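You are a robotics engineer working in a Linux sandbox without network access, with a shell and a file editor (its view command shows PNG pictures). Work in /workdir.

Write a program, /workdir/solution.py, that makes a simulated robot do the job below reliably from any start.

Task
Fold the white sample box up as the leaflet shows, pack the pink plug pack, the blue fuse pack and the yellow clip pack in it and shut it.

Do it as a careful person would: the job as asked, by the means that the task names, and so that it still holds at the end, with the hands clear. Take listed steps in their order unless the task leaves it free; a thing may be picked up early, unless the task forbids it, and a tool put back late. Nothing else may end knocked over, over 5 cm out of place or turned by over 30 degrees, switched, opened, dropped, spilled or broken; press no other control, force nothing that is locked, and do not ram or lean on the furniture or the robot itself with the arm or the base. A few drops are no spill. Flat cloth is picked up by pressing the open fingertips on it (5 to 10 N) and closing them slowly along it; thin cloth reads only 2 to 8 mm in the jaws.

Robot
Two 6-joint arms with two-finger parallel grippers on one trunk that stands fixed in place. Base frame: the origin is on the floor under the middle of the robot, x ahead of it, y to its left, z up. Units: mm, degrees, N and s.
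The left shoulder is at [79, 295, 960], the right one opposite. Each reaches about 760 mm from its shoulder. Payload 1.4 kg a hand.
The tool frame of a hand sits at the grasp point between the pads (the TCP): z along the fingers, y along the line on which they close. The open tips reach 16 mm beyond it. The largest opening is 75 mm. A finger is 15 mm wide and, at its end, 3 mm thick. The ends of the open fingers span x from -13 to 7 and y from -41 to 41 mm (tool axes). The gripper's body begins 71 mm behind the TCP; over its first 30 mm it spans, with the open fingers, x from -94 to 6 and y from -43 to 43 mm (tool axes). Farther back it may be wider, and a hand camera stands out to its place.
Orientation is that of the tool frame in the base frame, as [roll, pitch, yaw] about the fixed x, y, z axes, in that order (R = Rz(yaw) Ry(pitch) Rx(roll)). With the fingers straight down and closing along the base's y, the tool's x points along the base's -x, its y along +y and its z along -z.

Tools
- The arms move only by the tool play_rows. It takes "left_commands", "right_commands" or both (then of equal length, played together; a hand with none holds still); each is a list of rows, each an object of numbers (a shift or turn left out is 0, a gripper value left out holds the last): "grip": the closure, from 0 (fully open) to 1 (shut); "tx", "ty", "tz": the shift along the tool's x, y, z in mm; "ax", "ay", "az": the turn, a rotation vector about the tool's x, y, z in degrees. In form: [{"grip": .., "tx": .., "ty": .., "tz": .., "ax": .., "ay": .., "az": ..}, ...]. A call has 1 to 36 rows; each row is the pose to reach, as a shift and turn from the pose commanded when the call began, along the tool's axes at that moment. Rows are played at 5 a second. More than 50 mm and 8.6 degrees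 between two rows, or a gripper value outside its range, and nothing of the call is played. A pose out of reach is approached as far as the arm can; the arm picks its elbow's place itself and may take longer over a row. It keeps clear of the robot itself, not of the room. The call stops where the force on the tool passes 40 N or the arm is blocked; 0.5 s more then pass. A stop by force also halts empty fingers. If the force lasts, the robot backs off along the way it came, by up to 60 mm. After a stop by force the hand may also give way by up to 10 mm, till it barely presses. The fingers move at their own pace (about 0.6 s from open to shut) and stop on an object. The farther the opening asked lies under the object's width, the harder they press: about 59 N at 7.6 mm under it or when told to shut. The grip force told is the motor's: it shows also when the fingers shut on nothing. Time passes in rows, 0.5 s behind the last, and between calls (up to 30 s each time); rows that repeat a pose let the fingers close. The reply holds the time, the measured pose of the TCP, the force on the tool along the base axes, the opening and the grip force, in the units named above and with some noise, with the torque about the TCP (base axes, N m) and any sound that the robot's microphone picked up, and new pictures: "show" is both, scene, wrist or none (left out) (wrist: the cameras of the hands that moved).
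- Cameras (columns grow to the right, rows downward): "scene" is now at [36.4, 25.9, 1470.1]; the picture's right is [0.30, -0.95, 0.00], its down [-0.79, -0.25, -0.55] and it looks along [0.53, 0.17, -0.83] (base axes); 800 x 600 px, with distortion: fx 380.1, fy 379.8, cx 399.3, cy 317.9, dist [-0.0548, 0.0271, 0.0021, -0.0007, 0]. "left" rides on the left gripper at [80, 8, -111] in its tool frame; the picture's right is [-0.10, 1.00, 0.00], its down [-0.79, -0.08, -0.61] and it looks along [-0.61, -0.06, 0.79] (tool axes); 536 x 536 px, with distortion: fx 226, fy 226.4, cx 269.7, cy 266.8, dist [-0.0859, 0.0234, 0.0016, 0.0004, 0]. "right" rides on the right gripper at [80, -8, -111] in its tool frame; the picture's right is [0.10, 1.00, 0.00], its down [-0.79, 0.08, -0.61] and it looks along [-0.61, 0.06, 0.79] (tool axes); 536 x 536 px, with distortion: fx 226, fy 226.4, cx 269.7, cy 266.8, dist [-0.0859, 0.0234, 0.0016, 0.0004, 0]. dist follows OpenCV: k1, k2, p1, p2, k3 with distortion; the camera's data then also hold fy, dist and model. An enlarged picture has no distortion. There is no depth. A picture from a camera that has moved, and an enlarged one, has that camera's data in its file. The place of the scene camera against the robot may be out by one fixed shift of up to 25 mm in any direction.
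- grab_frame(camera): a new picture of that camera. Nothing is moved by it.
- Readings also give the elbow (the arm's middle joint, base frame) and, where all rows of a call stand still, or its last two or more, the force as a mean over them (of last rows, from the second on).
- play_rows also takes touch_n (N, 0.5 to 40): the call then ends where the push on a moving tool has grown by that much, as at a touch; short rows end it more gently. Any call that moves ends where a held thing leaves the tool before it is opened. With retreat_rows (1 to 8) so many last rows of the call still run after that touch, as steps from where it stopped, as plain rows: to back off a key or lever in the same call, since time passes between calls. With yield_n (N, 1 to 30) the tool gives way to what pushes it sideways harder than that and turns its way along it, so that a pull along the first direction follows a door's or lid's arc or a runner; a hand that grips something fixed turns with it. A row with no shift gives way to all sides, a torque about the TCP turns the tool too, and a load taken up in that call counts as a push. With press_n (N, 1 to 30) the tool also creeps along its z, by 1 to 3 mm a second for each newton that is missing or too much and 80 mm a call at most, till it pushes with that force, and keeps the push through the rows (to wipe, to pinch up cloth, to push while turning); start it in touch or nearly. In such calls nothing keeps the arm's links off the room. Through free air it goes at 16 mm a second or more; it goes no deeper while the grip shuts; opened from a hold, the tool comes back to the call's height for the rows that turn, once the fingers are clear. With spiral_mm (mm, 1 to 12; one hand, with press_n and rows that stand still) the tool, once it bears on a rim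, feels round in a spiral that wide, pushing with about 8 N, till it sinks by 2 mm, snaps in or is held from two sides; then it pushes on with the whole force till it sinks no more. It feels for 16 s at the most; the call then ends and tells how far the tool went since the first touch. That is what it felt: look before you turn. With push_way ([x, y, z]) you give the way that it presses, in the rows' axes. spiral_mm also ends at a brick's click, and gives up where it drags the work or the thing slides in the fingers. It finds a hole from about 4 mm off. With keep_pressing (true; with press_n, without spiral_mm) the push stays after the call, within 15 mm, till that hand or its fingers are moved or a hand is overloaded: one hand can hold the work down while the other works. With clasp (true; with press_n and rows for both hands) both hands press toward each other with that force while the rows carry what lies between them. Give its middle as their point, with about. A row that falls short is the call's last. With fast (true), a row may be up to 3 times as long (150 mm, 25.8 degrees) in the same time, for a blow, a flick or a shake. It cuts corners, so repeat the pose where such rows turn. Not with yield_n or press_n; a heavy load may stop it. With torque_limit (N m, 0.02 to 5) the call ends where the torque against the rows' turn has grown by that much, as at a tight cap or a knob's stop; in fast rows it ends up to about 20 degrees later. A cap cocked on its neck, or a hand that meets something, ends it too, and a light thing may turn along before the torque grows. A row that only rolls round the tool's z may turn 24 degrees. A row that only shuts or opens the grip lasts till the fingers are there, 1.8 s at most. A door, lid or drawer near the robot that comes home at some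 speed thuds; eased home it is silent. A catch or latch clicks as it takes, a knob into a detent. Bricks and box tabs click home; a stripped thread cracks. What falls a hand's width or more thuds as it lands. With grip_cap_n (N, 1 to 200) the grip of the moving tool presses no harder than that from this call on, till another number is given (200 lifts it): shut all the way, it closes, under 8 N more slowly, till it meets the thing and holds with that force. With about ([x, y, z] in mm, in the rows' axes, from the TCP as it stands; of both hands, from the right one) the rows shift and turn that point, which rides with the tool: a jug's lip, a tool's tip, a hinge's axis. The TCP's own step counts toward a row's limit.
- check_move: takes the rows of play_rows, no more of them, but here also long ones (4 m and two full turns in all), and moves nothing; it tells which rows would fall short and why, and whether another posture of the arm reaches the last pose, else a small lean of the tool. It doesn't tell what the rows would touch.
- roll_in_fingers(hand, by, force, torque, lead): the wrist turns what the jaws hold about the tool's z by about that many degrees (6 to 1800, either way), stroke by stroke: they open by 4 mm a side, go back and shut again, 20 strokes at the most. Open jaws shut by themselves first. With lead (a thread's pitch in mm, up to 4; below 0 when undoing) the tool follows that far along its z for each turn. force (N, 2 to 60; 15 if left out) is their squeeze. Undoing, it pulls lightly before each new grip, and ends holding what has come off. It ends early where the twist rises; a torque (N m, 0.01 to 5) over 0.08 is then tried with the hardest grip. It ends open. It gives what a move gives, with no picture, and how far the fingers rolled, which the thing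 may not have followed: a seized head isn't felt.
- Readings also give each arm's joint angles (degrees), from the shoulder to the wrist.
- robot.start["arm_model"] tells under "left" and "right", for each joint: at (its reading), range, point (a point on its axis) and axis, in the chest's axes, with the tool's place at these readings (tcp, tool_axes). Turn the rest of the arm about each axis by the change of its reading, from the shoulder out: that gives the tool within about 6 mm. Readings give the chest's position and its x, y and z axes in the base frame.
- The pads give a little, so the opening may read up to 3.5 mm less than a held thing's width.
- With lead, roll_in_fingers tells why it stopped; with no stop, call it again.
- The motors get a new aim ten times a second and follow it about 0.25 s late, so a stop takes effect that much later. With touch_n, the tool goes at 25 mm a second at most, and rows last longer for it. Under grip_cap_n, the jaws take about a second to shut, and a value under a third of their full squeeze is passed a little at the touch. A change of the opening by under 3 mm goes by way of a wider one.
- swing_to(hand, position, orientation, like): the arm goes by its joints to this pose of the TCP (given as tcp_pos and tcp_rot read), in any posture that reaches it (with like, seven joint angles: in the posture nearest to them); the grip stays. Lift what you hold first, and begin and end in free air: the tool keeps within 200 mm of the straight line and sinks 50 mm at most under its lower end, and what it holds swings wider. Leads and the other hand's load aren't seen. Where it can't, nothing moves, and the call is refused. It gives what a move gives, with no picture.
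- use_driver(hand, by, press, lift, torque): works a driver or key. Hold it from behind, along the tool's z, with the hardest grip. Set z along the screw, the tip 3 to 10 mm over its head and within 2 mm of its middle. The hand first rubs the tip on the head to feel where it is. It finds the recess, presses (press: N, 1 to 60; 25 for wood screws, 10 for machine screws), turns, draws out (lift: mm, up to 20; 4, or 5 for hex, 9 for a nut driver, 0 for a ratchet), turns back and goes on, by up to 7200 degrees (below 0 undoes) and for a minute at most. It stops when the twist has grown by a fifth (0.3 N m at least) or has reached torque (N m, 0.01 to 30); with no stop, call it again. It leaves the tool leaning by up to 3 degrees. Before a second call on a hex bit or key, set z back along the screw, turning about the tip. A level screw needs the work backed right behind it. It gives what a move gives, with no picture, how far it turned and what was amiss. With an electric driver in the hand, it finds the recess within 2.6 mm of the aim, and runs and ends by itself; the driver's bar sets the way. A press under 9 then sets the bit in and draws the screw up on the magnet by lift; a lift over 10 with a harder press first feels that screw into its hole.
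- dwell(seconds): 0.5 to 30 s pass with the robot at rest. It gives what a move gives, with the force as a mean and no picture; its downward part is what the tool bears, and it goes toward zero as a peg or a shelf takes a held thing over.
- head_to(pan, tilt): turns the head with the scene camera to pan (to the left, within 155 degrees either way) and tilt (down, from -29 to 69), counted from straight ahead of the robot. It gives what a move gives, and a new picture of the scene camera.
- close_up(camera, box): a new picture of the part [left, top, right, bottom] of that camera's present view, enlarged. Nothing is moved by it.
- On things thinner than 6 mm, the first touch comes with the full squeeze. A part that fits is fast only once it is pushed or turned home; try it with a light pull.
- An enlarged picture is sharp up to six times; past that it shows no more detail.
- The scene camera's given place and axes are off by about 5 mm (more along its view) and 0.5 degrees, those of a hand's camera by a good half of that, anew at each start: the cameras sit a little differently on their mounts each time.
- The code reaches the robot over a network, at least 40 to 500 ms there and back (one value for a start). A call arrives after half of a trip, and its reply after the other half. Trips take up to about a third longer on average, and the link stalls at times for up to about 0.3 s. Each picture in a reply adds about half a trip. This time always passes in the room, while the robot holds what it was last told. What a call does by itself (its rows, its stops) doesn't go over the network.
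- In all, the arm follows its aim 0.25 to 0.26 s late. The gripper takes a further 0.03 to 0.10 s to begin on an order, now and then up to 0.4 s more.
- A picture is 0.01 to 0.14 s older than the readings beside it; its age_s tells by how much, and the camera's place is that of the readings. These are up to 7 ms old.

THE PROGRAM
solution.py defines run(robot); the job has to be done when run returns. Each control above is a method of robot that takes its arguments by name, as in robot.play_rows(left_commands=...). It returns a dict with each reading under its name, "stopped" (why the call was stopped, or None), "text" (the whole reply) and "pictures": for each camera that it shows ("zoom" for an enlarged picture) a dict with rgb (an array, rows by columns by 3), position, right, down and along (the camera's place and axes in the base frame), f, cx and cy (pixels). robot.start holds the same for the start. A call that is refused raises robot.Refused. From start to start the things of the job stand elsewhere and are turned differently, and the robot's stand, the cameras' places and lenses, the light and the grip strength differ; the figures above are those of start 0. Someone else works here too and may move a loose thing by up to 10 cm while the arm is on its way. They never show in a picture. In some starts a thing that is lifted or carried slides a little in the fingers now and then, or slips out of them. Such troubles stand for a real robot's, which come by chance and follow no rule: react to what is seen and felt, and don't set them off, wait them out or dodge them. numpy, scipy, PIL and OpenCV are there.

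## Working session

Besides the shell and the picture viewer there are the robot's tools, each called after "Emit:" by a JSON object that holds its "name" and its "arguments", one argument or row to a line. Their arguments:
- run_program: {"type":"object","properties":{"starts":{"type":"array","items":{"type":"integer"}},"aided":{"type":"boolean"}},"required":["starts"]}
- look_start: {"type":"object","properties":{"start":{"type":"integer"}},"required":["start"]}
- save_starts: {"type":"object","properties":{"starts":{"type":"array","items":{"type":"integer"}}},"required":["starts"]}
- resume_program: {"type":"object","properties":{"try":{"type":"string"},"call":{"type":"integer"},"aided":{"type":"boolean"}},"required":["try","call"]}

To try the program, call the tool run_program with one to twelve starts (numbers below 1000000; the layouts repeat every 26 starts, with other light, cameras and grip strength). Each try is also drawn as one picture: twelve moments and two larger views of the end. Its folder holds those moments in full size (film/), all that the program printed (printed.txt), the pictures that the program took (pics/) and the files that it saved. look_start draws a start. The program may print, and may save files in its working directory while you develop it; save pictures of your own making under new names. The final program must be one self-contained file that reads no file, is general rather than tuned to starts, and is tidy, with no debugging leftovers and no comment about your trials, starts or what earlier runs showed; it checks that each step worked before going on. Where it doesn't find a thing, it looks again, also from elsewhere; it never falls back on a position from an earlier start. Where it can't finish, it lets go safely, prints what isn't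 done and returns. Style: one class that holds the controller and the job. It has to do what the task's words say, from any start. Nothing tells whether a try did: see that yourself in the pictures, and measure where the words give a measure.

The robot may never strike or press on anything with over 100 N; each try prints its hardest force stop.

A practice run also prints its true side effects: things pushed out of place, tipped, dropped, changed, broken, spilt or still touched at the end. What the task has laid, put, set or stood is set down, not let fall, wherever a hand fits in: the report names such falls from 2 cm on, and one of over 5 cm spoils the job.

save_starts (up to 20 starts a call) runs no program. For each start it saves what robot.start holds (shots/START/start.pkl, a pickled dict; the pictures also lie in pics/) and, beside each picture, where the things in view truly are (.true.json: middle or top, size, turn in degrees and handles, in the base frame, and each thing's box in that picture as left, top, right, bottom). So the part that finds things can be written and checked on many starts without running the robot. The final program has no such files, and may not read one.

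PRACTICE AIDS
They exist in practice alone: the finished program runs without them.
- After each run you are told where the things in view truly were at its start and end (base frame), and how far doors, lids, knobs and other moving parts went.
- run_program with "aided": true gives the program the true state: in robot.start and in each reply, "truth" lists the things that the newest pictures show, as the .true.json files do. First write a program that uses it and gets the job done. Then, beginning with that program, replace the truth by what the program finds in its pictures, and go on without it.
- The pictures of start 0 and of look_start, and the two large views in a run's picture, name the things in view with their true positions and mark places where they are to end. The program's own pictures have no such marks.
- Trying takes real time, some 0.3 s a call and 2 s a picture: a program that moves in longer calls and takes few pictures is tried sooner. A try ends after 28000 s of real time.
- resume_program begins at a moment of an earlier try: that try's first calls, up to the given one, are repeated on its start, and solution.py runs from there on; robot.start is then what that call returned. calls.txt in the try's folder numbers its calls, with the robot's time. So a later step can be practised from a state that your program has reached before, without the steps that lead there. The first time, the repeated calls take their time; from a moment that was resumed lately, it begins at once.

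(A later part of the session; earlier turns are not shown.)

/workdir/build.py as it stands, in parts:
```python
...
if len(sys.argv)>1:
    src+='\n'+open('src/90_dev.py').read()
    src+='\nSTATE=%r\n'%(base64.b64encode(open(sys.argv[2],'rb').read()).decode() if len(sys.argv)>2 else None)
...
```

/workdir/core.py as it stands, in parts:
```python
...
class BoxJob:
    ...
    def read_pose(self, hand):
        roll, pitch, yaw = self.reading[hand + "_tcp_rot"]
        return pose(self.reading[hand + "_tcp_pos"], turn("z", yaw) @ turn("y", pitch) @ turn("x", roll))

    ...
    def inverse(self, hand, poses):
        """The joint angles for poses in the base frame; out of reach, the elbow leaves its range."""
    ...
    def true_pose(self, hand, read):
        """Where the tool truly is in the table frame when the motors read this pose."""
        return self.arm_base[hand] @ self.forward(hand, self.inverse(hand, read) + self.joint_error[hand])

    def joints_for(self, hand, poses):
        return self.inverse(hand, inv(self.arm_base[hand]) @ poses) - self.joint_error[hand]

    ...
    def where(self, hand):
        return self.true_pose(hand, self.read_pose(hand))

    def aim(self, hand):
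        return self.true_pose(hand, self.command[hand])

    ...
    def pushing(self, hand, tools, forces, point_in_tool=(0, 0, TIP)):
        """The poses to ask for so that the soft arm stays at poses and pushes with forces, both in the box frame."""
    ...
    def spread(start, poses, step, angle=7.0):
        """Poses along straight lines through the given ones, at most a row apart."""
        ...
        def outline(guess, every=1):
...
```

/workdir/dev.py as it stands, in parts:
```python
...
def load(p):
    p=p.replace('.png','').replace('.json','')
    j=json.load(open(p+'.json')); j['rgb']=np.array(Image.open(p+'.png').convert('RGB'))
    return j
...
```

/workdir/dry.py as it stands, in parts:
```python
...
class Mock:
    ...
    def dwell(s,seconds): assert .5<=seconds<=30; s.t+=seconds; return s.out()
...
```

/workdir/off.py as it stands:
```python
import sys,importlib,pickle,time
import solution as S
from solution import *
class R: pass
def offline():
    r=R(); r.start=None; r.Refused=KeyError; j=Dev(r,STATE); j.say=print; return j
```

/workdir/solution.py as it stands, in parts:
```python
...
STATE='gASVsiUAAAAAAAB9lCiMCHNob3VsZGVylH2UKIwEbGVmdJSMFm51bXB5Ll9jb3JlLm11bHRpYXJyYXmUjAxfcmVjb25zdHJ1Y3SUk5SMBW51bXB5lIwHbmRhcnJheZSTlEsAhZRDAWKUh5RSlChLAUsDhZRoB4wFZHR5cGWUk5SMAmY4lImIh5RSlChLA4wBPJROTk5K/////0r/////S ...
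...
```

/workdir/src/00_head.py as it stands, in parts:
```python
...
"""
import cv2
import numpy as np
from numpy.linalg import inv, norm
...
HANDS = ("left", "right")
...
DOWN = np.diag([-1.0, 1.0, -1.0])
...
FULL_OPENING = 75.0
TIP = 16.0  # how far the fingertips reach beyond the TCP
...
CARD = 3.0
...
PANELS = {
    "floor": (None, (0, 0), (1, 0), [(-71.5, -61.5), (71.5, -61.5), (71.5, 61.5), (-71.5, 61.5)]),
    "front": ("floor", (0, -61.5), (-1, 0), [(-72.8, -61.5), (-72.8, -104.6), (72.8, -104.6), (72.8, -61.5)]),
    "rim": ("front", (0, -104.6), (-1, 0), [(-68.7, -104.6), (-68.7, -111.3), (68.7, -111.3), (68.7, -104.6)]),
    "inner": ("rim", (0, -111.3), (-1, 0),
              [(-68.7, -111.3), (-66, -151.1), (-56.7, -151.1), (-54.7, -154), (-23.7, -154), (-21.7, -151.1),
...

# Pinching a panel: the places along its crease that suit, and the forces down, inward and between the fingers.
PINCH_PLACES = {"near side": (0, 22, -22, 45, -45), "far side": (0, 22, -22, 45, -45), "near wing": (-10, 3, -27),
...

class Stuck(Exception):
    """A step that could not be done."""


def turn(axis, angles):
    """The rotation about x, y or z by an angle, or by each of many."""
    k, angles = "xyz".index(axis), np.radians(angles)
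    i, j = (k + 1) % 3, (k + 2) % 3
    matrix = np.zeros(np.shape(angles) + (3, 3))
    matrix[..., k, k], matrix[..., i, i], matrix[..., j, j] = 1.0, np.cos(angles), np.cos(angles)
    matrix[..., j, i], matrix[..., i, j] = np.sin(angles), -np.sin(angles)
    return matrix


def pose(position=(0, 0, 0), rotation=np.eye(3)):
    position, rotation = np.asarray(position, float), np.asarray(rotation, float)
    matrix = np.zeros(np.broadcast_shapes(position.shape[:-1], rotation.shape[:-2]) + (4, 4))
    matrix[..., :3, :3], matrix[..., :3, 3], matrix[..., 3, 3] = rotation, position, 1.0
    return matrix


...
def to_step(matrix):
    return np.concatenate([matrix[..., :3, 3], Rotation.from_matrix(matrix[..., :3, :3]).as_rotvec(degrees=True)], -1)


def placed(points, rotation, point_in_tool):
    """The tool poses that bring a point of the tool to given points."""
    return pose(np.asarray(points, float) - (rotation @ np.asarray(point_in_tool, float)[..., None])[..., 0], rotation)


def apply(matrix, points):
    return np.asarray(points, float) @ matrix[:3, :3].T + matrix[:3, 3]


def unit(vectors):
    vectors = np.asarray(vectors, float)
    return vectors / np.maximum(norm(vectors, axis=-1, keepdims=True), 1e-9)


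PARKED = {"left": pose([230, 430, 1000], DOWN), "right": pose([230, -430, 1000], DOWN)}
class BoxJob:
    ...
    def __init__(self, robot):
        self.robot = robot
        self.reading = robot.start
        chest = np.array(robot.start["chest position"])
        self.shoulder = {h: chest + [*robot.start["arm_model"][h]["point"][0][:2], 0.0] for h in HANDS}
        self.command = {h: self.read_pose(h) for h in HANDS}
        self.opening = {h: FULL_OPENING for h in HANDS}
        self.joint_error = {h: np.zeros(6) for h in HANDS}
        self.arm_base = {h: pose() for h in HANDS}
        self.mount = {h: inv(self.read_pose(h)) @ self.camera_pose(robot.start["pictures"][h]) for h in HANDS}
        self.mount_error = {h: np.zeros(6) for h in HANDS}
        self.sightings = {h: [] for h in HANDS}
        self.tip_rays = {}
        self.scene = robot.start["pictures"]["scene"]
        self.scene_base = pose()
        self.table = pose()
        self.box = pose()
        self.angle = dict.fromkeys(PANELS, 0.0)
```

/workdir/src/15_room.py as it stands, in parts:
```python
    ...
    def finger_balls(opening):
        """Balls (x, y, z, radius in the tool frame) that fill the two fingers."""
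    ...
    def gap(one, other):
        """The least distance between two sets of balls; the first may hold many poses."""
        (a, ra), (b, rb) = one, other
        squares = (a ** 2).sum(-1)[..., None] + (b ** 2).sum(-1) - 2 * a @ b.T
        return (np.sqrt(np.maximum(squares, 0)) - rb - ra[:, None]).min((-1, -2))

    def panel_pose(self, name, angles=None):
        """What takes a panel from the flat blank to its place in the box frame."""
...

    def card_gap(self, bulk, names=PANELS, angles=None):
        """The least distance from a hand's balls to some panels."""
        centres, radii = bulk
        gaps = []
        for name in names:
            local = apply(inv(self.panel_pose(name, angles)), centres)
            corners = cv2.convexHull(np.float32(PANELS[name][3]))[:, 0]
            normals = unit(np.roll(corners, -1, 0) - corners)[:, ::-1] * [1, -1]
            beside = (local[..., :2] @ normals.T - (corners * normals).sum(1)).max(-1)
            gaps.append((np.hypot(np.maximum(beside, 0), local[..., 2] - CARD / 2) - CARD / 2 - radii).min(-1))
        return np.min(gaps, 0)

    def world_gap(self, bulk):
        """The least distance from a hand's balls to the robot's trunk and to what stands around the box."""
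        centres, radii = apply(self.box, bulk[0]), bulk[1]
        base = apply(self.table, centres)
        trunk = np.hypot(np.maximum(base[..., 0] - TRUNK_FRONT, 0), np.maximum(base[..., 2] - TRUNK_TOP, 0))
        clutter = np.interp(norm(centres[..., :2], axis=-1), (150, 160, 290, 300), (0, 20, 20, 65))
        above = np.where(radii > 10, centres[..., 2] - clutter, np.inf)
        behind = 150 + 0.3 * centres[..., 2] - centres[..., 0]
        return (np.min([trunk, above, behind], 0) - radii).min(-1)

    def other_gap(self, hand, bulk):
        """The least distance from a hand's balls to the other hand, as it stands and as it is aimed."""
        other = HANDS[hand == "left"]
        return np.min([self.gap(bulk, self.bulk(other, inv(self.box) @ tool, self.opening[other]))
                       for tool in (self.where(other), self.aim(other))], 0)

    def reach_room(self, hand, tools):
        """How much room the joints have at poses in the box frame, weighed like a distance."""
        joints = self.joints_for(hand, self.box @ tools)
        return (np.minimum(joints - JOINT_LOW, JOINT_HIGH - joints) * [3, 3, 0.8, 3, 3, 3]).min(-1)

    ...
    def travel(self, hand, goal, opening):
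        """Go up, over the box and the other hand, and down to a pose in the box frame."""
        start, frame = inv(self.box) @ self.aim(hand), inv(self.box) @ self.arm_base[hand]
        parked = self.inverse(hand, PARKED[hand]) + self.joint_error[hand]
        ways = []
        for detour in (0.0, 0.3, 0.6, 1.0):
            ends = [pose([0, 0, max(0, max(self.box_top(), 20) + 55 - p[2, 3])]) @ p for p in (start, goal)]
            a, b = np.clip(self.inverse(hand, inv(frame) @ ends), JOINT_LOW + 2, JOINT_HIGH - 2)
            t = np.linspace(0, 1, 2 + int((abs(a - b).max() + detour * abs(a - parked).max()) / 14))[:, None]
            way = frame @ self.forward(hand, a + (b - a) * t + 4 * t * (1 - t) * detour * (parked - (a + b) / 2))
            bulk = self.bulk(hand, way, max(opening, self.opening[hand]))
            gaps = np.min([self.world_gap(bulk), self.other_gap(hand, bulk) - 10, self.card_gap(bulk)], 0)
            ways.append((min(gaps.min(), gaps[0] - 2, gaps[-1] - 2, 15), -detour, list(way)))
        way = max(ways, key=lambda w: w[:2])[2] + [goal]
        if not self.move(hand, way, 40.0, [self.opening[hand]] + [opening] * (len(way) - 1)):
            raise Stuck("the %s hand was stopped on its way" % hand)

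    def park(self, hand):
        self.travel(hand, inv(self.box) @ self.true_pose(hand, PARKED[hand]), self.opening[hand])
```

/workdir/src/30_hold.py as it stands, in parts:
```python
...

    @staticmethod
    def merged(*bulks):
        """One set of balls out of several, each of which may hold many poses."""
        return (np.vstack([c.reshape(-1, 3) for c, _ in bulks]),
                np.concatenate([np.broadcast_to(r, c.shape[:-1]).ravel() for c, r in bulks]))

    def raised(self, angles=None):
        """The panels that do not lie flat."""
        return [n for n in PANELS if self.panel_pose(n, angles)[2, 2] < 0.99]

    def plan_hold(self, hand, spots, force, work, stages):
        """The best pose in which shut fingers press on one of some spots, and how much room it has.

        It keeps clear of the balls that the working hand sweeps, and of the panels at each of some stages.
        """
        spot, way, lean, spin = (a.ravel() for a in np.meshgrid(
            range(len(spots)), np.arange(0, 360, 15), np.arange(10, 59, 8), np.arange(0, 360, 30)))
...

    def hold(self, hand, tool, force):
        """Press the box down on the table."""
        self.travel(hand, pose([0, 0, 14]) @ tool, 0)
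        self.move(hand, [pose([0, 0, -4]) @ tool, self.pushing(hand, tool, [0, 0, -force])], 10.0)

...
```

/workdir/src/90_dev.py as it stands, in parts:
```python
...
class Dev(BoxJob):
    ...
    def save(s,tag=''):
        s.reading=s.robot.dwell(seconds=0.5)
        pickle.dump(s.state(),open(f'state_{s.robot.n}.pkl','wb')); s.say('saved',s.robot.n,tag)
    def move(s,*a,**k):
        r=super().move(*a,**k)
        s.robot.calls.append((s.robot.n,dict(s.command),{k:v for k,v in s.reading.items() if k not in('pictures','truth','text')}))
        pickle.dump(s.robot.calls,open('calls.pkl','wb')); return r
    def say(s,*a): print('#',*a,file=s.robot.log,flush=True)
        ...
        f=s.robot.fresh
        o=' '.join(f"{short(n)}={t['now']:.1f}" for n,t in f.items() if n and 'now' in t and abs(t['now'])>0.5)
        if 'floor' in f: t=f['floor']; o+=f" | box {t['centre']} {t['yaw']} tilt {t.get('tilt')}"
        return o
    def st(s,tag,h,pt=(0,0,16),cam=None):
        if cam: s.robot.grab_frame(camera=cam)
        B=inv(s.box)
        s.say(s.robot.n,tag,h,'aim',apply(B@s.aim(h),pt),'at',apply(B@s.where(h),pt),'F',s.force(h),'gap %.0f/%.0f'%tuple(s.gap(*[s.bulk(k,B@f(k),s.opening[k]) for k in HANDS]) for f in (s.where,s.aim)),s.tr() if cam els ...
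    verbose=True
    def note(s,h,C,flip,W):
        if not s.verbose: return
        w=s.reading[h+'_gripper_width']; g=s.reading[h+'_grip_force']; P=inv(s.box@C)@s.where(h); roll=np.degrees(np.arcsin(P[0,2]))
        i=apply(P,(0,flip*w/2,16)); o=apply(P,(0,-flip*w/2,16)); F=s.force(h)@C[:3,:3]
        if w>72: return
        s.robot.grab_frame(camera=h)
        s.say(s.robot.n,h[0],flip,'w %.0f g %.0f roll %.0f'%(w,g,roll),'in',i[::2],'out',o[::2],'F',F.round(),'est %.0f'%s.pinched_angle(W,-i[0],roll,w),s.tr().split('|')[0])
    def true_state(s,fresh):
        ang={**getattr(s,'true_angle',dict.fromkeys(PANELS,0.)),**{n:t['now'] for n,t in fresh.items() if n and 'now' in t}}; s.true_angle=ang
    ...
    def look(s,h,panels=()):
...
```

```bash
cd /workdir
cat > src/40_fold.py <<'E'
    # ---------------------------------------------------------------- folding a panel with one hand

    @staticmethod
    def crease_frame(panel, along=0.0):
        """A frame on the table under a panel's crease, with x toward its free edge."""
        _, point, axis, _ = PANELS[panel]
        return pose([*point, 0], turn("z", np.degrees(np.arctan2(axis[0], -axis[1])))) @ pose([0, along, 0])

    def pinch_poses(self, way, inset, rows):
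        """Poses and aims of a hand whose inner fingertip stands on the card, inset from a crease.

        A row holds the inward roll, the opening, the tip's height over the card, the push down, the pull inward
        and the share of the push that the outer fingertip bears.
        """
        hand, crease, flip, tilt = way
        roll, opening, height, down, inward, share = np.array(rows, float).T
        upright, zero = turn("x", tilt) @ turn("z", 90 * flip) @ DOWN, 0 * roll
        inner = np.c_[zero + np.clip(-40 * upright[2, 0], -6, 7), flip * opening / 2, zero + TIP]
        lift = CARD + height + 2 * np.sin(np.radians(np.maximum(roll, 0)))
        tools = crease @ placed(np.c_[zero - inset, zero, lift], turn("y", -roll) @ upright, inner)
        forces = np.c_[-inward, zero, -down] @ crease[:3, :3].T
        return tools, self.pushing(hand, tools, forces, inner - np.outer(share * flip * opening, [0, 1, 0]))

    @staticmethod
    def pinched_angle(width, inset, roll, opening):
        """How far a panel is bent when the outer finger bears on it."""
        beyond = opening - inset * np.cos(np.radians(roll)) - CARD / 2
        if beyond > 0:
            return roll + np.degrees(np.arccos(min(beyond / width, 1)))
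        return roll + 90 + np.degrees(np.arctan2(-beyond, inset * np.sin(np.radians(roll)) + CARD))

    def plan_pinch(self, panel, inset, openings):
        """How far a pinch can roll, and the hand, place, way round and tilt that suit it best."""
        rolls, others = np.arange(-2, 39, 4), [n for n in self.raised() if n != panel and PANELS[n][0] != panel]
        rows = [(r, openings[int(r > 10)], 0, PINCH_PUSH, PINCH_PULL, 0) for r in rolls]
        best = (-np.inf, 0, None)
        for tilt, hand, (rank, along), flip in product((0, 15, -15, 30, -30), HANDS, enumerate(PINCHES[panel][1]), (1, -1)):
            way = hand, self.crease_frame(panel, along), flip, tilt
            heading = (inv(self.box @ way[1]) @ self.where(hand))[1, 0]
            bonus = 3 * (hand == "left") - flip * heading - 0.7 * rank - 0.25 * abs(tilt)
            if 35 + bonus <= best[0]:
                continue
            tools, aims = self.pinch_poses(way, inset, rows)
            room = np.minimum(self.reach_room(hand, tools) - 8, self.reach_room(hand, aims) - 2)
            if room[0] > 0:
                bulk = self.bulk(hand, tools, openings[1])
                room = np.min([room, self.world_gap(bulk) - 3] + [self.card_gap(bulk, [n]) - 3 for n in others], 0)
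            top = rolls[np.cumprod(room > 0) > 0].max(initial=-99)
            score = min(top, 30) + min(room[0], 20) / 4 + bonus
            if score > best[0]:
                best = (score, top, way)
        return best[1:]

    def pinch(self, panel, goal):
        """Stand one fingertip beside a crease, take the panel's edge with the other, and roll and close the hand."""
        creases = ["rim", "inner"] if panel == "rim" else [panel]
        width, angle = PINCHES[panel][0], np.radians(sum(self.angle[n] for n in creases))
        edge = width * np.cos(angle) + CARD / 2 * np.sin(angle)
        inset = min(FULL_OPENING - 5 - edge, width + 6)
        span = inset + edge
        top, way = self.plan_pinch(panel, inset, (span, span - 10 - 40 * np.sin(angle)))
        if top < 14:
            raise Stuck("the box's %s is out of reach" % panel)
        hand, crease, flip, _ = way
        shut = max((w for w in range(4, 60) if self.pinched_angle(width, inset, top, w) >= goal), default=4)

        def play(rows, opening, step=30.0, **options):
            self.move(hand, self.pinch_poses(way, inset, rows)[1], step, opening, **options)
            self.note(hand, crease, flip, width)
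            return self.reading[hand + "_gripper_width"]

        def reached():
            tool = inv(self.box @ crease) @ self.where(hand)
            return self.pinched_angle(width, -apply(tool, (0, flip * span / 2, TIP))[0],
                                      np.degrees(np.arcsin(-flip * tool[2, 1])), span)

        self.park(other(hand))
        self.travel(hand, self.pinch_poses(way, inset, [(-2.3, FULL_OPENING, 12 + width * np.sin(angle), 0, 0, 0)])[0][0],
                    FULL_OPENING)
        play([(-2.3, FULL_OPENING, -8, 0, 0, 0), (-2.3, FULL_OPENING, 0, PINCH_PUSH, 2, 0.35)], FULL_OPENING, 12.0)
        span = play([(-2.3, span, 0, PINCH_PUSH, 5, 0.3), (-2.3, span, 0, PINCH_PUSH, PINCH_PULL, 0.15)], shut,
                    grip_cap_n=PINCH_GRIP, rest=2)
        rolls = np.linspace(3, top, 2 + int(top / 8))
        spans = np.maximum(span - rolls * (0.3 + 0.8 * np.sin(angle)), shut)
        span = play([(r, w, 0, PINCH_PUSH, PINCH_PULL, -0.1) for r, w in zip(rolls, spans)], shut)
        for _ in range(3):
            if reached() > top + 45 and span > shut + 4:
                span = play([(top, max(span - 15, shut), 0, PINCH_PUSH, PINCH_PULL - 2, 0)], shut, rest=5)
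        if reached() > max(goal - 15, 100):
            self.reading = self.robot.dwell(seconds=20)
            self.note(hand, crease, flip, width)
        for name in creases:
            self.angle[name] = max(self.angle[name], 0.6 * (reached() / len(creases) - 15))
        wide = FULL_OPENING
        play([(top, (span + wide) / 2, 0, 16, 2, 0), (top, wide, 0, 12, 0, 0), (top, wide, 0, 8, 0, 0),
              (top, wide, 0, 0, 0, 0), (top - 8, wide, 15, 0, 0, 0), (0, wide, 65, 0, 0, 0)], wide)
        self.look(hand, creases)

    def bend(self, panel, goal, enough):
        """Bend a panel over toward one angle till it springs back no farther than to another."""
        for _ in range(9):
            self.pinch(panel, goal)
            if self.angle[panel] >= enough:
                return
        raise Stuck("the box's %s would not fold up" % panel)

E
cat > src/45_ears.py <<'E'
    # ---------------------------------------------------------------- the ears

    def against(self, panel, angles, rotations, point, opening=0.0):
        """Tool poses at which the fingers touch a panel's outer face, with their tip by a point of the flat panel."""
        frame, balls = self.panel_pose(panel, angles), self.finger_balls(opening)
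        local = placed([*point, 0], frame[:3, :3].T @ rotations, (0, 0, TIP))
        centres = balls[:, :3] @ np.swapaxes(local[..., :3, :3], -1, -2) + local[..., None, :3, 3]
        depth = np.where(self.beside(panel, centres) < 2, centres[..., 2] + balls[:, 3], -np.inf).max(-1)
        local[..., 2, 3] -= depth
        return frame @ local

    def ear_strokes(self, ear):
        """The ways in which either hand can sweep an ear inward with its shut fingers, best first."""
        _, (x, y), _, _ = PANELS[ear]
        side = PANELS[ear][0]
        stages = [{ear: -18}, {ear: 0}] + [{ear: a, side: self.angle[side] + 10 * np.cos(np.radians(a))}
                                           for a in np.linspace(20, EAR_SWEEP, 8)]
        way, lean, spin = (a.ravel() for a in np.meshgrid(np.arange(0, 360, 30), (8, 18, 28, 38), np.arange(0, 360, 30)))
        rotations = turn("z", way) @ turn("y", lean) @ turn("z", spin) @ DOWN
        tools = np.stack([self.against(ear, s, rotations, (x, y + 32 * np.sign(y))) for s in stages], 1)
        forces = [self.panel_pose(ear, s)[:3, 2] * 2.0 * (s[ear] > 0) for s in stages]
        strokes = []
        for hand in HANDS:
            aims = self.pushing(hand, tools, forces)
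            room = np.minimum(self.reach_room(hand, tools) - 3, self.reach_room(hand, aims)).min(1)
            for k in np.flatnonzero(room > 5):
                bulk = self.bulk(hand, tools[k, ::3], 0)
                gaps = [self.card_gap(bulk, [n]) + 8 for n in self.raised() if n != ear]
                least = min(room[k], 20, np.min(gaps + [self.world_gap(bulk)]))
                cost = 0.4 * lean[k] + 6 * ((hand == "left") != (y > 0)) - 4 * rotations[k, 1, 0] * -np.sign(y)
                strokes.append((least - cost, hand, tools[k], aims[k], np.zeros(len(stages))))
        return sorted(strokes, key=lambda s: -s[0]), stages[3::2]

    def fold_ear(self, ear):
        """Sweep an ear far into the box, so that it stays across the box's end."""
        end = np.sign(PANELS[ear][1][1])
        for _ in range(4):
            strokes, stages = self.ear_strokes(ear)
            hand, tools, aims, _ = self.hold_for(strokes, [(0, -end * y) for y in (40, 85, 10)], 15, stages)
            self.travel(hand, pose([0, 0, 35]) @ tools[0], 0)
            self.move(hand, aims, 12.0)
            self.st('swept', hand, (0, 0, 16), hand)
            self.reading = self.robot.dwell(seconds=5)
            self.move(hand, [*tools[:-7:-1], pose([0, 0, 50]) @ tools[-6]], 15.0)
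            self.angle[ear] = 0.6 * (EAR_SWEEP - 20)
            self.look(hand, [ear, PANELS[ear][0]])
            if self.angle[ear] >= 68:
                return
        raise Stuck("the box's %s would not fold in" % ear)

E
python3 - <<'E'
h=open('src/00_head.py').read()
a=h.index('# Pinching a panel'); b=h.index('\n\nclass Stuck')
h=h[:a]+'''# Pinching a panel: its width and the places along its crease that suit; the forces down, inward and of the grip.
PINCHES = {"near side": (43, (0, 22, -22, 45, -45)), "far side": (43, (0, 22, -22, 45, -45)),
           "near wing": (35, (-10, 3, -27)), "far wing": (35, (10, -3, 27)),
           "flap": (34.4, (0, 20, -20, 38, -38)), "rim": (49.4, (-38, 38))}
PINCH_PUSH, PINCH_PULL, PINCH_GRIP = 22.0, 10.0, 15.0
EAR_SWEEP = 155.0
'''+h[b:]
h=h.replace('import cv2\n','from itertools import product\n\nimport cv2\n')
h=h.replace('''def turn(axis''','''def other(hand):
    return HANDS[hand == "left"]


def turn(axis''')
h=h.replace('''        self.joint_error =''','''        self.holder = None
        self.joint_error =''')
open('src/00_head.py','w').write(h)
s=open('src/15_room.py').read()
a=s.index('    def card_gap('); b=s.index('    def world_gap(')
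s=s[:a]+'''    @staticmethod
    def beside(name, points):
        """How far points of the flat blank's plane lie outside a panel's outline."""
        corners = cv2.convexHull(np.float32(PANELS[name][3]))[:, 0]
        normals = unit(np.roll(corners, -1, 0) - corners)[:, ::-1] * [1, -1]
        return (points[..., :2] @ normals.T - (corners * normals).sum(1)).max(-1)

    def card_gap(self, bulk, names=PANELS, angles=None):
        """The least distance from a hand's balls to some panels."""
        gaps = []
        for name in names:
            local = apply(inv(self.panel_pose(name, angles)), bulk[0])
            gaps.append(np.hypot(np.maximum(self.beside(name, local), 0), local[..., 2] - CARD / 2) - CARD / 2 - bulk[1])
        return np.min(gaps, (0, -1))

'''+s[b:]
s=s.replace('''        other = HANDS[hand == "left"]
        return np.min([self.gap(bulk, self.bulk(other, inv(self.box) @ tool, self.opening[other]))
                       for tool in (self.where(other), self.aim(other))], 0)''','''        hand = other(hand)
        return np.min([self.gap(bulk, self.bulk(hand, inv(self.box) @ tool, self.opening[hand]))
                       for tool in (self.where(hand), self.aim(hand))], 0)''')
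s=s.replace('''        start, frame = inv(self.box) @ self.aim(hand), inv''','''        if self.holder == hand:
            self.let_up(hand)
        start, frame = inv(self.box) @ self.aim(hand), inv''')
s=s.replace('''        self.travel(hand, inv(self.box) @ self.true_pose(hand, PARKED[hand]), self.opening[hand])
''','''        if norm(self.command[hand][:3, 3] - PARKED[hand][:3, 3]) > 30:
            self.travel(hand, inv(self.box) @ self.true_pose(hand, PARKED[hand]), self.opening[hand])
''')
open('src/15_room.py','w').write(s)
s=open('src/30_hold.py').read()
a=s.index('    def hold(')
s=s[:a]+'''    def hold_for(self, strokes, spots, force, stages):
        """Choose one of some strokes, and press the box down with the other hand, clear of it.

        A stroke is its merit, its hand, and that hand's poses, aims and openings.
        """
        best, tried = (-np.inf, None, None), []
        for stroke in strokes:
            merit, hand, tools, aims, openings = stroke
            if merit <= best[0] or len(tried) == 8:
                break
            if any(h == hand and norm(to_step(inv(t) @ tools[0])[3:]) < 35 for h, t in tried):
                continue
            tried.append((hand, tools[0]))
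            some = np.linspace(0, len(tools) - 1, 5).round().astype(int)
            work = self.merged(*[self.bulk(hand, np.array([tools[k], aims[k]]), openings[k]) for k in some])
            room, hold = self.plan_hold(other(hand), spots, force, work, stages)
            if room > 5 and merit + min(room - 18, 0) > best[0]:
                best = (merit + min(room - 18, 0), stroke[1:], hold)
        _, stroke, hold = best
        if stroke is None:
            raise Stuck("there is no room for both hands at the box")
        holder = other(stroke[0])
        if self.holder != holder or norm(to_step(inv(self.box @ hold) @ self.where(holder))) > 14:
            self.park(stroke[0])
            self.travel(holder, pose([0, 0, 14]) @ hold, 0)
            self.move(holder, [pose([0, 0, -4]) @ hold, self.pushing(holder, hold, [0, 0, -force])], 10.0)
            self.holder = holder
        return stroke

    def let_up(self, hand):
        """Take the load off the holding hand and lift it a little."""
        tool, self.holder = inv(self.box) @ self.where(hand), None
        self.move(hand, [tool, pose([0, 0, 18]) @ tool], 14.0)

'''
open('src/30_hold.py','w').write(s)
d=open('src/90_dev.py').read()
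d=d.replace("roll=np.degrees(np.arcsin(P[0,2]))","roll=np.degrees(np.arcsin(-flip*P[2,1]))").replace("'w %.0f g %.0f roll %.0f'%(w,g,roll)","'w %.0f g %.0f roll %.0f tilt %.0f'%(w,g,roll,np.degrees(np.arcsin(P[1,2])))").replace("    verbose=True\n","    verbose=True; holder=None\n")
open('src/90_dev.py','w').write(d)
E
cat > exp/e25.py <<'E'
def run(robot):
    j=Dev(robot,STATE)
    j.bend('far side',143,76)
    j.save()
    for e in ('far back ear','near back ear','far front ear','near front ear'):
        t=time.time(); j.fold_ear(e); j.say(e,j.holder,time.time()-t,[(inv(j.box)@j.where(h))[:3,[0,2]].T.round(1).tolist() for h in HANDS])
    j.save()
E
./b e25 037 73 'ear|tilt'
```

```text
# 78 r 1 w 17 g 39 roll -29 tilt 10 in [-146.2 -109.8] out [-131.3 -117.9] F [ 0. -0. -0.] est 182 floor=45.0 front=45.0 rim=45.0 inner=45.0 back=45.0 lid=45.0 flap=45.0 
# 80 r 1 w 17 g 39 roll -3 tilt 6 in [-233.2 -140.2] out [-216.4 -141.2] F [ 0. -0. -0.] est 179 floor=45.0 front=45.0 rim=45.0 inner=45.0 back=45.0 lid=45.0 flap=45.0 NS
# 82 r 1 w 17 g 39 roll -3 tilt 6 in [-233.2 -140.2] out [-216.4 -141.2] F [ 0. -0. -0.] est 179 floor=45.0 front=45.0 rim=45.0 inner=45.0 back=45.0 lid=45.0 flap=45.0 NS
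# 90 swept left aim [68.2 26.2 33.8] at [68.2 26.2 33.8] F [ 0.9 -0.3 -0. ] gap 49/49 floor=45.0 front=45.0 rim=45.0 inner=45.0 back=45.0 lid=45.0 flap=45.0 NS=45.0 NFE=4
# far back ear right 1.2376387119293213 [[[0.0, -1.0, -0.0], [0.1, 0.0, -1.0]], [[-0.7, 0.7, 0.2], [-0.2, 0.1, -1.0]]]
# 100 swept left aim [-75.2  29.1  25. ] at [-75.2  29.1  25. ] F [ 0.9 -0.3 -0. ] gap 40/40 floor=45.0 front=45.0 rim=45.0 inner=45.0 back=45.0 lid=45.0 flap=45.0 NS=45.
# near back ear right 1.414496660232544 [[[-0.0, -1.0, -0.1], [-0.1, 0.1, -1.0]], [[-0.7, -0.7, 0.0], [-0.1, 0.1, -1.0]]]
# 110 swept right aim [ 65.8 -24.9  33.5] at [ 65.8 -24.9  33.5] F [ 0.1 -0.1 -0.3] gap 44/44 floor=45.0 front=45.0 rim=45.0 inner=45.0 back=45.0 lid=45.0 flap=45.0 NS=45
# far front ear left 1.195967435836792 [[[-0.9, -0.5, 0.2], [-0.2, -0.1, -1.0]], [[0.9, -0.5, 0.1], [0.1, 0.1, -1.0]]]
# 120 swept right aim [-65.1 -29.4  25. ] at [-65.1 -29.4  25. ] F [ 0.1 -0.1 -0.3] gap 57/57 floor=45.0 front=45.0 rim=45.0 inner=45.0 back=45.0 lid=45.0 flap=45.0 NS=45
# near front ear left 1.5026404857635498 [[[-1.0, 0.3, 0.1], [-0.1, -0.1, -1.0]], [[-0.5, 0.9, 0.1], [-0.1, -0.0, -1.0]]]
dry ok 6s
```

Emit:
{"name": "resume_program", "arguments": {
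  "try": "runs/037_start7",
  "call": 73,
  "aided": true
}}

```text
start 7: the program crashed; ended at 371 s after 62 calls; force stops 1, the hardest at 40 N; side effects: none; picture: runs/038_start7/film.png
truly, at the start (base frame, mm): white sample box middle [458.0, 43.0, 751.0], turned -5.0 degrees; pink plug pack middle [357.0, -225.0, 759.0], turned -95.0 degrees; white sample box inside top [458.0, 44.0, 753.0], turned -5.0 degrees; blue fuse pack middle [452.0, -289.0, 759.0], turned 8.0 degrees; yellow clip pack middle [484.0, -187.0, 759.0], turned -68.0 degrees; blue trial plug middle [405.0, -365.0, 794.0], turned -90.0 degrees; white sample box left side middle [365.0, 50.0, 751.0], turned to -0.0 degrees (shut 90.0, open 0.0); white sample box left front ear middle [358.0, -35.0, 751.0], turned to -0.0 degrees (shut 90.0, open 0.0); red trial plug middle [405.0, -430.0, 794.0], turned -90.0 degrees; white sample box left back ear middle [372.0, 133.0, 751.0], turned to 0.0 degrees (shut 90.0, open 0.0); white sample box inner wall middle [447.0, -90.0, 751.0], turned to 0.0 degrees (shut 90.0, open 0.0); white twin adaptor middle [507.0, -400.0, 786.0], turned -90.0 degrees; white sample box front wall middle [451.0, -40.0, 751.0], turned to -0.0 degrees (shut 90.0, open 0.0); white sample box wall top middle [449.0, -65.0, 751.0], turned to -0.0 degrees (shut 90.0, open 0.0); white sample box back wall middle [465.0, 126.0, 751.0], turned to -0.0 degrees (shut 90.0, open 0.0); white sample box left lid wing middle [389.0, 213.0, 751.0], turned to 0.0 degrees (shut 90.0, open 0.0)
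truly, at the end (base frame, mm): white sample box middle [469.0, 43.0, 752.0], turned -5.0 degrees; pink plug pack middle [357.0, -225.0, 759.0], turned -95.0 degrees; white sample box inside top [469.0, 45.0, 753.0], turned -5.0 degrees; blue fuse pack middle [452.0, -289.0, 759.0], turned 8.0 degrees; yellow clip pack middle [484.0, -187.0, 759.0], turned -68.0 degrees; white sample box right front ear middle [554.0, -50.0, 752.0], turned to 0.0 degrees (shut 90.0, open 0.0); white sample box front wall middle [462.0, -40.0, 752.0], turned to 0.3 degrees (shut 90.0, open 0.0); white sample box right side middle [561.0, 35.0, 752.0], turned to -0.0 degrees (shut 90.0, open 0.0); white sample box wall top middle [459.0, -65.0, 752.0], turned to -0.0 degrees (shut 90.0, open 0.0); white sample box inner wall middle [457.0, -89.0, 752.0], turned to -0.0 degrees (shut 90.0, open 0.0); white sample box left front ear middle [386.0, -36.0, 773.0], turned to -0.6 degrees (shut 90.0, open 0.0); white sample box left side middle [394.0, 49.0, 773.0], turned to 80.7 degrees (shut 90.0, open 0.0); white sample box right back ear middle [568.0, 117.0, 752.0], turned to 0.3 degrees (shut 90.0, open 0.0); white sample box back wall middle [476.0, 126.0, 752.0], turned to -0.1 degrees (shut 90.0, open 0.0); sample box leaflet middle [700.0, -30.0, 883.0], turned -100.0 degrees; white sample box left back ear middle [401.0, 132.0, 773.0], turned to -0.6 degrees (shut 90.0, open 0.0)
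truly, parts that move: white sample box left side turns from 90 (shut) to 0 (open) degrees: -0 at the start, -0 to 136.5 on the way, 80.7 at the end; white sample box left front ear turns from 90 (shut) to 0 (open) degrees: -0 at the start, -4.4 to -0 on the way, -0.6 at the end; white sample box left back ear turns from 90 (shut) to 0 (open) degrees: 0 at the start, -4.3 to 0.1 on the way, -0.6 at the end; white sample box inner wall turns from 90 (shut) to 0 (open) degrees: 0 at the start, 0 to 0 on the way, -0 at the end; white sample box front wall turns from 90 (shut) to 0 (open) degrees: -0 at the start, -0 to 0.3 on the way, 0.3 at the end; white sample box wall top turns from 90 (shut) to 0 (open) degrees: -0 at the start, -0 to -0 on the way, -0 at the end; white sample box back wall turns from 90 (shut) to 0 (open) degrees: -0 at the start, -0.1 to 0.4 on the way, -0.1 at the end; white sample box left lid wing turns from 90 (shut) to 0 (open) degrees: 0 at the start, 0 to 0 on the way, 0 at the end
Traceback (most recent call last):
  File "solution.py", line 886, in run
    j.bend('far side',143,76)
    ~~~~~~^^^^^^^^^^^^^^^^^^^
  File "solution.py", line 733, in bend
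    self.pinch(panel, goal)
    ~~~~~~~~~~^^^^^^^^^^^^^
  File "solution.py", line 709, in pinch
    self.travel(hand, self.pinch_poses(way, inset, [(-2.3, FULL_OPENING, 12 + width * np.sin(angle), 0, 0, 0)])[0][0],
    ~~~~~~~~~~~^^^^^^^^^^^^^^^^^^^^^^^^^^^^^^^^^^^^^^^^^^^^^^^^^^^^^^^^^^^^^^^^^^^^^^^^^^^^^^^^^^^^^^^^^^^^^^^^^^^^^^^
  File "solution.py", line 347, in travel
    raise Stuck("the %s hand was stopped on its way" % hand)
<run_path>.Stuck: the right hand was stopped on its way
```

```bash
cd /workdir && ./lg
```

```text
/workdir/runs/038_start7
76 play_rows 144.8 [([0.2, 0.1, 0.6], 74.6), ([-2.9, -1.2, 1.4], 74.9)] ['stops so far: 1', 'stopped in row 16 (right hand): the arm was blocked (hand on something outside); the commanded pose is now the measured one'] stopped in row 16 (right hand): the arm w
77 play_rows 147.1 [([-1.1, 0.4, -0.3], 74.6), ([-0.1, -1.4, 4.1], 50.2)] ['stops so far: 2', 'stopped in row 8 (right hand): the arm was blocked (hand on something outside); the commanded pose is now the measured one'] stopped in row 8 (right hand): the arm w
# 78 r 1 w 50 g 0 roll -0 tilt 30 in [-17.3   5.4] out [32.9  5.3] F [ 0. -1.  4.] est 43 FFE=1.4 NS=81.2 NFE=-0.8 NBE=-0.8 
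79 play_rows 151.1 [([-0.1, -0.1, -1.1], 74.6), ([-0.7, -1.6, 5.7], 17.6)] ['stops so far: 3', 'stopped in row 13 (right hand): the arm was blocked (hand on something outside); the commanded pose is now the measured one'] stopped in row 13 (right hand): the ar
# 80 r 1 w 18 g 0 roll 39 tilt 35 in [-50.1   5.8] out [-36.4  16.8] F [-1. -2.  6.] est 162 NS=81.2 FFE=1.3 NFE=-0.8 NBE=-0.8 
81 dwell 172.0 [([-0.4, 0.3, 0.2], 74.6), ([0.1, 0.2, 3.0], 17.6)] ['stops so far: 3'] 
# 82 r 1 w 18 g 0 roll 39 tilt 35 in [-49.9   6.6] out [-36.2  17.6] F [-0. -1.  3.] est 162 NS=81.1 FFE=1.2 NFE=-0.7 NBE=-0.8 
83 play_rows 177.2 [([-0.1, -0.4, 0.4], 74.6), ([-4.5, -2.1, 0.6], 74.9)] ['stops so far: 3'] 
# 84 LOOK [ 7.1 -0.2 -1.4] FFE=1 NS=81
85 play_rows 179.5 [([-0.2, -0.3, 0.3], 74.6), ([-1.6, 1.3, 12.6], 74.2)] ['stops so far: 3'] 
86 play_rows 183.5 [([-0.4, 0.1, 1.2], 74.6), ([-5.3, -1.8, 0.8], 74.9)] ['stops so far: 4', 'stopped in row 16 (right hand): the arm was blocked (hand on something outside); the commanded pose is now the measured one'] stopped in row 16 (right hand): the arm 
87 play_rows 185.8 [([0.6, -0.7, 0.3], 74.6), ([-4.9, -2.2, 1.7], 42.6)] ['stops so far: 5', 'stopped in row 8 (right hand): the arm was blocked (hand on something outside); the commanded pose is now the measured one'] stopped in row 8 (right hand): the arm wa
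# 88 r 1 w 43 g 0 roll -6 tilt 34 in [-47.5   8.9] out [-5.4  4.2] F [-5. -3.  2.] est 194 FFE=1.2 NS=81.1 NFE=-0.7 NBE=-0.8 
89 play_rows 189.5 [([0.0, -0.4, 0.2], 74.6), ([-1.7, -1.9, 4.8], 17.0)] ['stops so far: 6', 'stopped in row 12 (right hand): the arm was blocked (hand on something outside); the commanded pose is now the measured one'] stopped in row 12 (right hand): the arm 
# 90 r 1 w 17 g 0 roll 38 tilt 36 in [-56.1   5.5] out [-42.7  15.9] F [-1. -2.  5.] est 165 NS=81.1 FFE=1.2 NFE=-0.7 NBE=-0.8 
91 dwell 210.4 [([-0.3, -0.3, -0.4], 74.6), ([0.1, 0.8, 3.0], 17.0)] ['stops so far: 6'] 
# 92 r 1 w 17 g 0 roll 38 tilt 36 in [-53.2   6.4] out [-39.8  16.8] F [-0. -1.  3.] est 164 NS=81.1 FFE=1.2 NFE=-0.7 NBE=-0.7 
93 play_rows 215.8 [([-0.2, -0.1, -0.1], 74.6), ([-4.3, -2.5, 0.2], 74.9)] ['stops so far: 6'] 
# 94 LOOK [ 6.8 -0.8 -1.1] FFE=1 NS=81
95 play_rows 217.0 [([0.6, 0.7, 0.7], 74.6), ([-3.0, -1.9, 4.5], 74.9)] ["right hand out of reach, approached as far as the arm can: row 1 (row 1: the arm can't take that pose from this posture; short by 4.0 mm and 0.0 degrees)", 'stops so far: 6'] 
96 play_rows 222.1 [([0.6, -0.1, -0.1], 74.6), ([-4.6, -1.5, 2.1], 74.9)] ['stops so far: 7', 'stopped in row 20 (right hand): the arm was blocked (hand on something outside); the commanded pose is now the measured one'] stopped in row 20 (right hand): the arm
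97 play_rows 224.3 [([0.6, 0.4, 0.6], 74.6), ([-5.2, -2.7, 1.8], 48.0)] ['stops so far: 8', 'stopped in row 8 (right hand): the arm was blocked (hand on something outside); the commanded pose is now the measured one'] stopped in row 8 (right hand): the arm was
# 98 r 1 w 48 g 0 roll -1 tilt 29 in [-20.6   1.9] out [27.4  1.4] F [-5. -3.  2.] est 52 FFE=1.3 NS=81.0 NFE=-0.7 NBE=-0.7 
99 play_rows 228.3 [([0.0, 0.2, 0.3], 74.6), ([-3.3, -2.2, 6.2], 16.6)] ['stops so far: 9', 'stopped in row 13 (right hand): the arm was blocked (hand on something outside); the commanded pose is now the measured one'] stopped in row 13 (right hand): the arm w
# 100 r 1 w 17 g 0 roll 38 tilt 35 in [-55.7   5.3] out [-42.6  15.5] F [-3. -3.  6.] est 166 NS=81.0 FFE=1.3 NFE=-0.7 NBE=-0.7 
101 dwell 249.3 [([0.2, 0.0, 0.2], 74.6), ([0.0, -1.1, 2.2], 16.6)] ['stops so far: 9'] 
# 102 r 1 w 17 g 0 roll 38 tilt 35 in [-54.3   6.2] out [-41.2  16.4] F [-0. -1.  3.] est 165 NS=81.0 FFE=1.2 NFE=-0.7 NBE=-0.7 
103 play_rows 254.2 [([-0.2, -0.1, -0.3], 74.6), ([-3.7, -1.4, -0.9], 74.9)] ['stops so far: 9'] 
# 104 LOOK [ 5.5 -1.3 -1.4] FFE=1 NS=81
105 play_rows 256.2 [([0.2, 0.6, 1.1], 74.6), ([0.2, 2.0, 12.0], 74.2)] ['stops so far: 9'] 
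106 play_rows 260.3 [([-0.3, -1.0, 0.1], 74.6), ([-5.6, -2.2, 0.7], 74.9)] ['stops so far: 10', 'stopped in row 16 (right hand): the arm was blocked (hand on something outside); the commanded pose is now the measured one'] stopped in row 16 (right hand): the a
107 play_rows 262.7 [([-0.3, -0.3, -0.9], 74.6), ([-5.5, -3.3, 6.8], 39.7)] ['stops so far: 11', 'stopped in row 9 (right hand): the arm was blocked (hand on something outside); the commanded pose is now the measured one'] stopped in row 9 (right hand): the ar
# 108 r 1 w 40 g 0 roll -6 tilt 34 in [-46.5   9.8] out [-7.2  6. ] F [-5. -4.  7.] est 185 FFE=1.2 NS=81.0 NBE=-0.7 NFE=-0.7 
109 play_rows 266.6 [([0.2, -0.1, 0.0], 74.6), ([-1.5, -1.3, 6.6], 16.6)] ['stops so far: 12', 'stopped in row 13 (right hand): the arm was blocked (hand on something outside); the commanded pose is now the measured one'] stopped in row 13 (right hand): the ar
# 110 r 1 w 17 g 0 roll 35 tilt 36 in [-66.4   4.3] out [-52.8  13.9] F [-1. -1.  7.] est 169 NS=80.9 FFE=1.2 NBE=-0.7 NFE=-0.7 
111 dwell 287.5 [([0.3, -0.6, -0.7], 74.6), ([-0.1, -1.7, 2.7], 16.6)] ['stops so far: 12'] 
# 112 r 1 w 17 g 0 roll 36 tilt 38 in [-62.7   6.5] out [-49.2  16.2] F [-0. -1.  3.] est 168 NS=80.9 FFE=1.1 NBE=-0.7 NFE=-0.7 
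113 play_rows 292.6 [([-0.3, -0.3, -1.1], 74.6), ([-4.8, -1.4, 0.5], 74.9)] ['stops so far: 12'] 
# 114 LOOK [ 3.5 -2.5 -1.4] FFE=1 NS=81
115 play_rows 294.5 [([0.0, -0.7, -0.2], 74.6), ([-2.1, -2.8, 16.2], 74.2)] ['stops so far: 12'] 
116 play_rows 298.1 [([0.2, 0.4, -0.3], 74.6), ([-4.8, -2.7, 1.5], 74.9)] ['stops so far: 13', 'stopped in row 15 (right hand): the arm was blocked (hand on something outside); the commanded pose is now the measured one'] stopped in row 15 (right hand): the ar
117 play_rows 300.4 [([0.1, 0.3, -0.3], 74.6), ([1.3, -0.4, 4.6], 43.2)] ['stops so far: 14', 'stopped in row 8 (right hand): the arm was blocked (hand on something outside); the commanded pose is now the measured one'] stopped in row 8 (right hand): the arm w
# 118 r 1 w 43 g 0 roll -4 tilt 27 in [-32.5   8.4] out [10.6  5.3] F [ 1. -0.  5.] est 73 FFE=1.1 NS=80.8 NFE=-0.7 NBE=-0.7 
119 play_rows 304.2 [([0.2, -0.3, 0.0], 74.6), ([-1.5, -1.6, 5.4], 17.3)] ['stops so far: 15', 'stopped in row 12 (right hand): the arm was blocked (hand on something outside); the commanded pose is now the measured one'] stopped in row 12 (right hand): the ar
# 120 r 1 w 17 g 0 roll 39 tilt 33 in [-52.    5.5] out [-38.6  16.4] F [-1. -2.  5.] est 164 NS=80.8 FFE=1.1 NFE=-0.7 NBE=-0.7 
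121 dwell 325.1 [([-0.4, 0.5, -1.0], 74.6), ([-0.5, -1.1, 3.0], 17.3)] ['stops so far: 15'] 
# 122 r 1 w 17 g 0 roll 39 tilt 34 in [-51.6   6.2] out [-38.2  17.1] F [-0. -1.  3.] est 163 NS=80.8 FFE=1.1 NFE=-0.7 NBE=-0.7 
123 play_rows 330.2 [([-0.2, 1.1, 0.5], 74.6), ([-2.8, -2.1, -1.1], 74.6)] ['stops so far: 15'] 
# 124 LOOK [ 5.4 -1.2 -1.4] FFE=1 NS=81
125 play_rows 331.8 [([0.4, -0.1, -0.4], 74.6), ([-0.9, -0.2, -1.0], 74.6)] ["right hand out of reach, approached as far as the arm can: row 2 (row 2: the arm can't take that pose from this posture; short by 3.0 mm and 1.0 degrees)", 'stops so far: 15'] 
126 play_rows 336.8 [([-0.1, 0.3, 0.7], 74.6), ([-2.9, -1.9, 6.8], 74.2)] ['stops so far: 16', 'stopped in row 20 (right hand): the arm was blocked (hand on something outside); the commanded pose is now the measured one'] stopped in row 20 (right hand): the ar
127 play_rows 339.0 [([0.6, -0.3, 0.3], 74.6), ([-4.6, -3.2, 5.9], 43.5)] ['stops so far: 17', 'stopped in row 8 (right hand): the arm was blocked (hand on something outside); the commanded pose is now the measured one'] stopped in row 8 (right hand): the arm 
# 128 r 1 w 44 g 0 roll -3 tilt 27 in [-26.5   6.7] out [16.9  4.3] F [-4. -4.  6.] est 66 FFE=1.1 NS=80.7 NFE=-0.6 NBE=-0.7 
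129 play_rows 342.8 [([0.3, -0.3, -0.2], 74.6), ([-1.1, -1.7, 5.0], 17.3)] ['stops so far: 18', 'stopped in row 12 (right hand): the arm was blocked (hand on something outside); the commanded pose is now the measured one'] stopped in row 12 (right hand): the a
# 130 r 1 w 17 g 0 roll 40 tilt 34 in [-53.    5.9] out [-39.7  17. ] F [-1. -2.  5.] est 164 NS=80.7 FFE=1.0 NFE=-0.6 NBE=-0.7 
131 dwell 363.7 [([0.3, 0.6, 0.2], 74.6), ([-0.1, -1.2, 2.7], 17.3)] ['stops so far: 18'] 
# 132 r 1 w 17 g 0 roll 39 tilt 34 in [-54.2   6.2] out [-40.8  17.2] F [-0. -1.  3.] est 164 NS=80.7 FFE=1.0 NFE=-0.6 NBE=-0.6 
133 play_rows 368.8 [([-0.5, 0.4, -0.1], 74.6), ([-3.4, -1.6, -0.4], 74.6)] ['stops so far: 18'] 
# 134 LOOK [10.   1.1 -0.2] NS=81
135 play_rows 370.8 [([-1.2, -0.7, -0.9], 74.6), ([-2.1, -1.1, -1.1], 74.6)] ['stops so far: 19, the hardest at 40 N', 'stopped in row 4 (right hand): the force on the tool passed its limit at 40 N (the readings are from after the stop); the commanded pose is 
```

```bash
cd /workdir && python3 - <<'E'
from off import *
import glob
j=offline()
top,way=j.plan_pinch('far side',27,(70,60)); print(top,way[0],way[1][:3,3],way[2:])
T,A=j.pinch_poses(way,27,[(-2.3,75,-8,0,0,0),(-2.3,75,0,22,2,.35)])
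rows=j.spread(A[0],[A[1]],12); print(len(rows))
for k in (11,12,13): 
    d=to_step(inv(T[1])@rows[min(k,len(rows)-1)]); print(k+3,norm(d[:3]),norm(d[3:]),j.joints_for('right',j.box@rows[min(k,len(rows)-1)])-j.joints_for('right',j.box@T[1]))
out=[]
for f in glob.glob('runs/*/calls.pkl'):
    for n,c,r in pickle.load(open(f,'rb')):
        j.reading=r
        for h in HANDS:
            d=to_step(inv(j.read_pose(h))@c[h]); out.append((norm(d[:3]).round(),norm(d[3:]).round(),f[5:8],n,(j.inverse(h,c[h])-j.inverse(h,j.read_pose(h))).round()))
for key in (0,1):
    seen=set()
    for o in sorted(out,key=lambda o:-o[key]):
        if o[2] not in seen and len(seen)<4: seen.add(o[2]); print(*o)
for n,c,r in pickle.load(open('runs/038_start7/calls.pkl','rb'))[-2:]:
    j.reading=r; print(n,r['right_joint angles'],apply(j.where('right'),(0,0,16)),j.inverse('right',c['right']))
E
grep "^135" runs/038_start7/log.txt | cut -c200-600
```

```text
38 right [ 71.5 -22.    0. ] (1, 30)
14
14 140.8377314769619 20.387011709690174 [ 0.6  7.6  8.6  4.   3.8 -0.4]
15 152.08464135089812 22.085929352164353 [ 0.6  8.6  8.6  4.6  4.1 -0.4]
16 163.3327084771735 23.784846994638535 [ 0.7  9.8  8.5  5.2  4.4 -0.4]
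146.0 27.0 031 68 [ 0.  7.  5. 13. 11. -4.]
137.0 25.0 024 54 [-0.  7.  5. 12. 10. -4.]
119.0 20.0 011 39 [-0.  7.  4.  8.  4. -0.]
116.0 22.0 035 49 [ 0.  6.  3. 12. 10. -3.]
146.0 27.0 031 68 [ 0.  7.  5. 13. 11. -4.]
137.0 25.0 024 54 [-0.  7.  5. 12. 10. -4.]
116.0 22.0 035 49 [ 0.  6.  3. 12. 10. -3.]
115.0 22.0 034 41 [ 0.  6.  3. 12. 10. -3.]
133 [28.7, 69.8, 0.0, 33.3, 58.5, 61.3, -50.5] [ 77.  -17.3  48. ] [ 28.   62.8  42.5  51.7 -28.2 -50. ]
135 [26.3, 73.5, 0.0, 31.3, 64.0, 59.3, -54.0] [ 68.6 -44.   23.9] [ 26.3  73.6  31.1  64.  -30.7 -54. ]
the readings are from after the stop); the commanded pose is now the measured one'] stopped in row 4 (right hand): the force on the tool passed its limit at 40 N (the readings are from after the stop); the commanded pose is now the measured one
```

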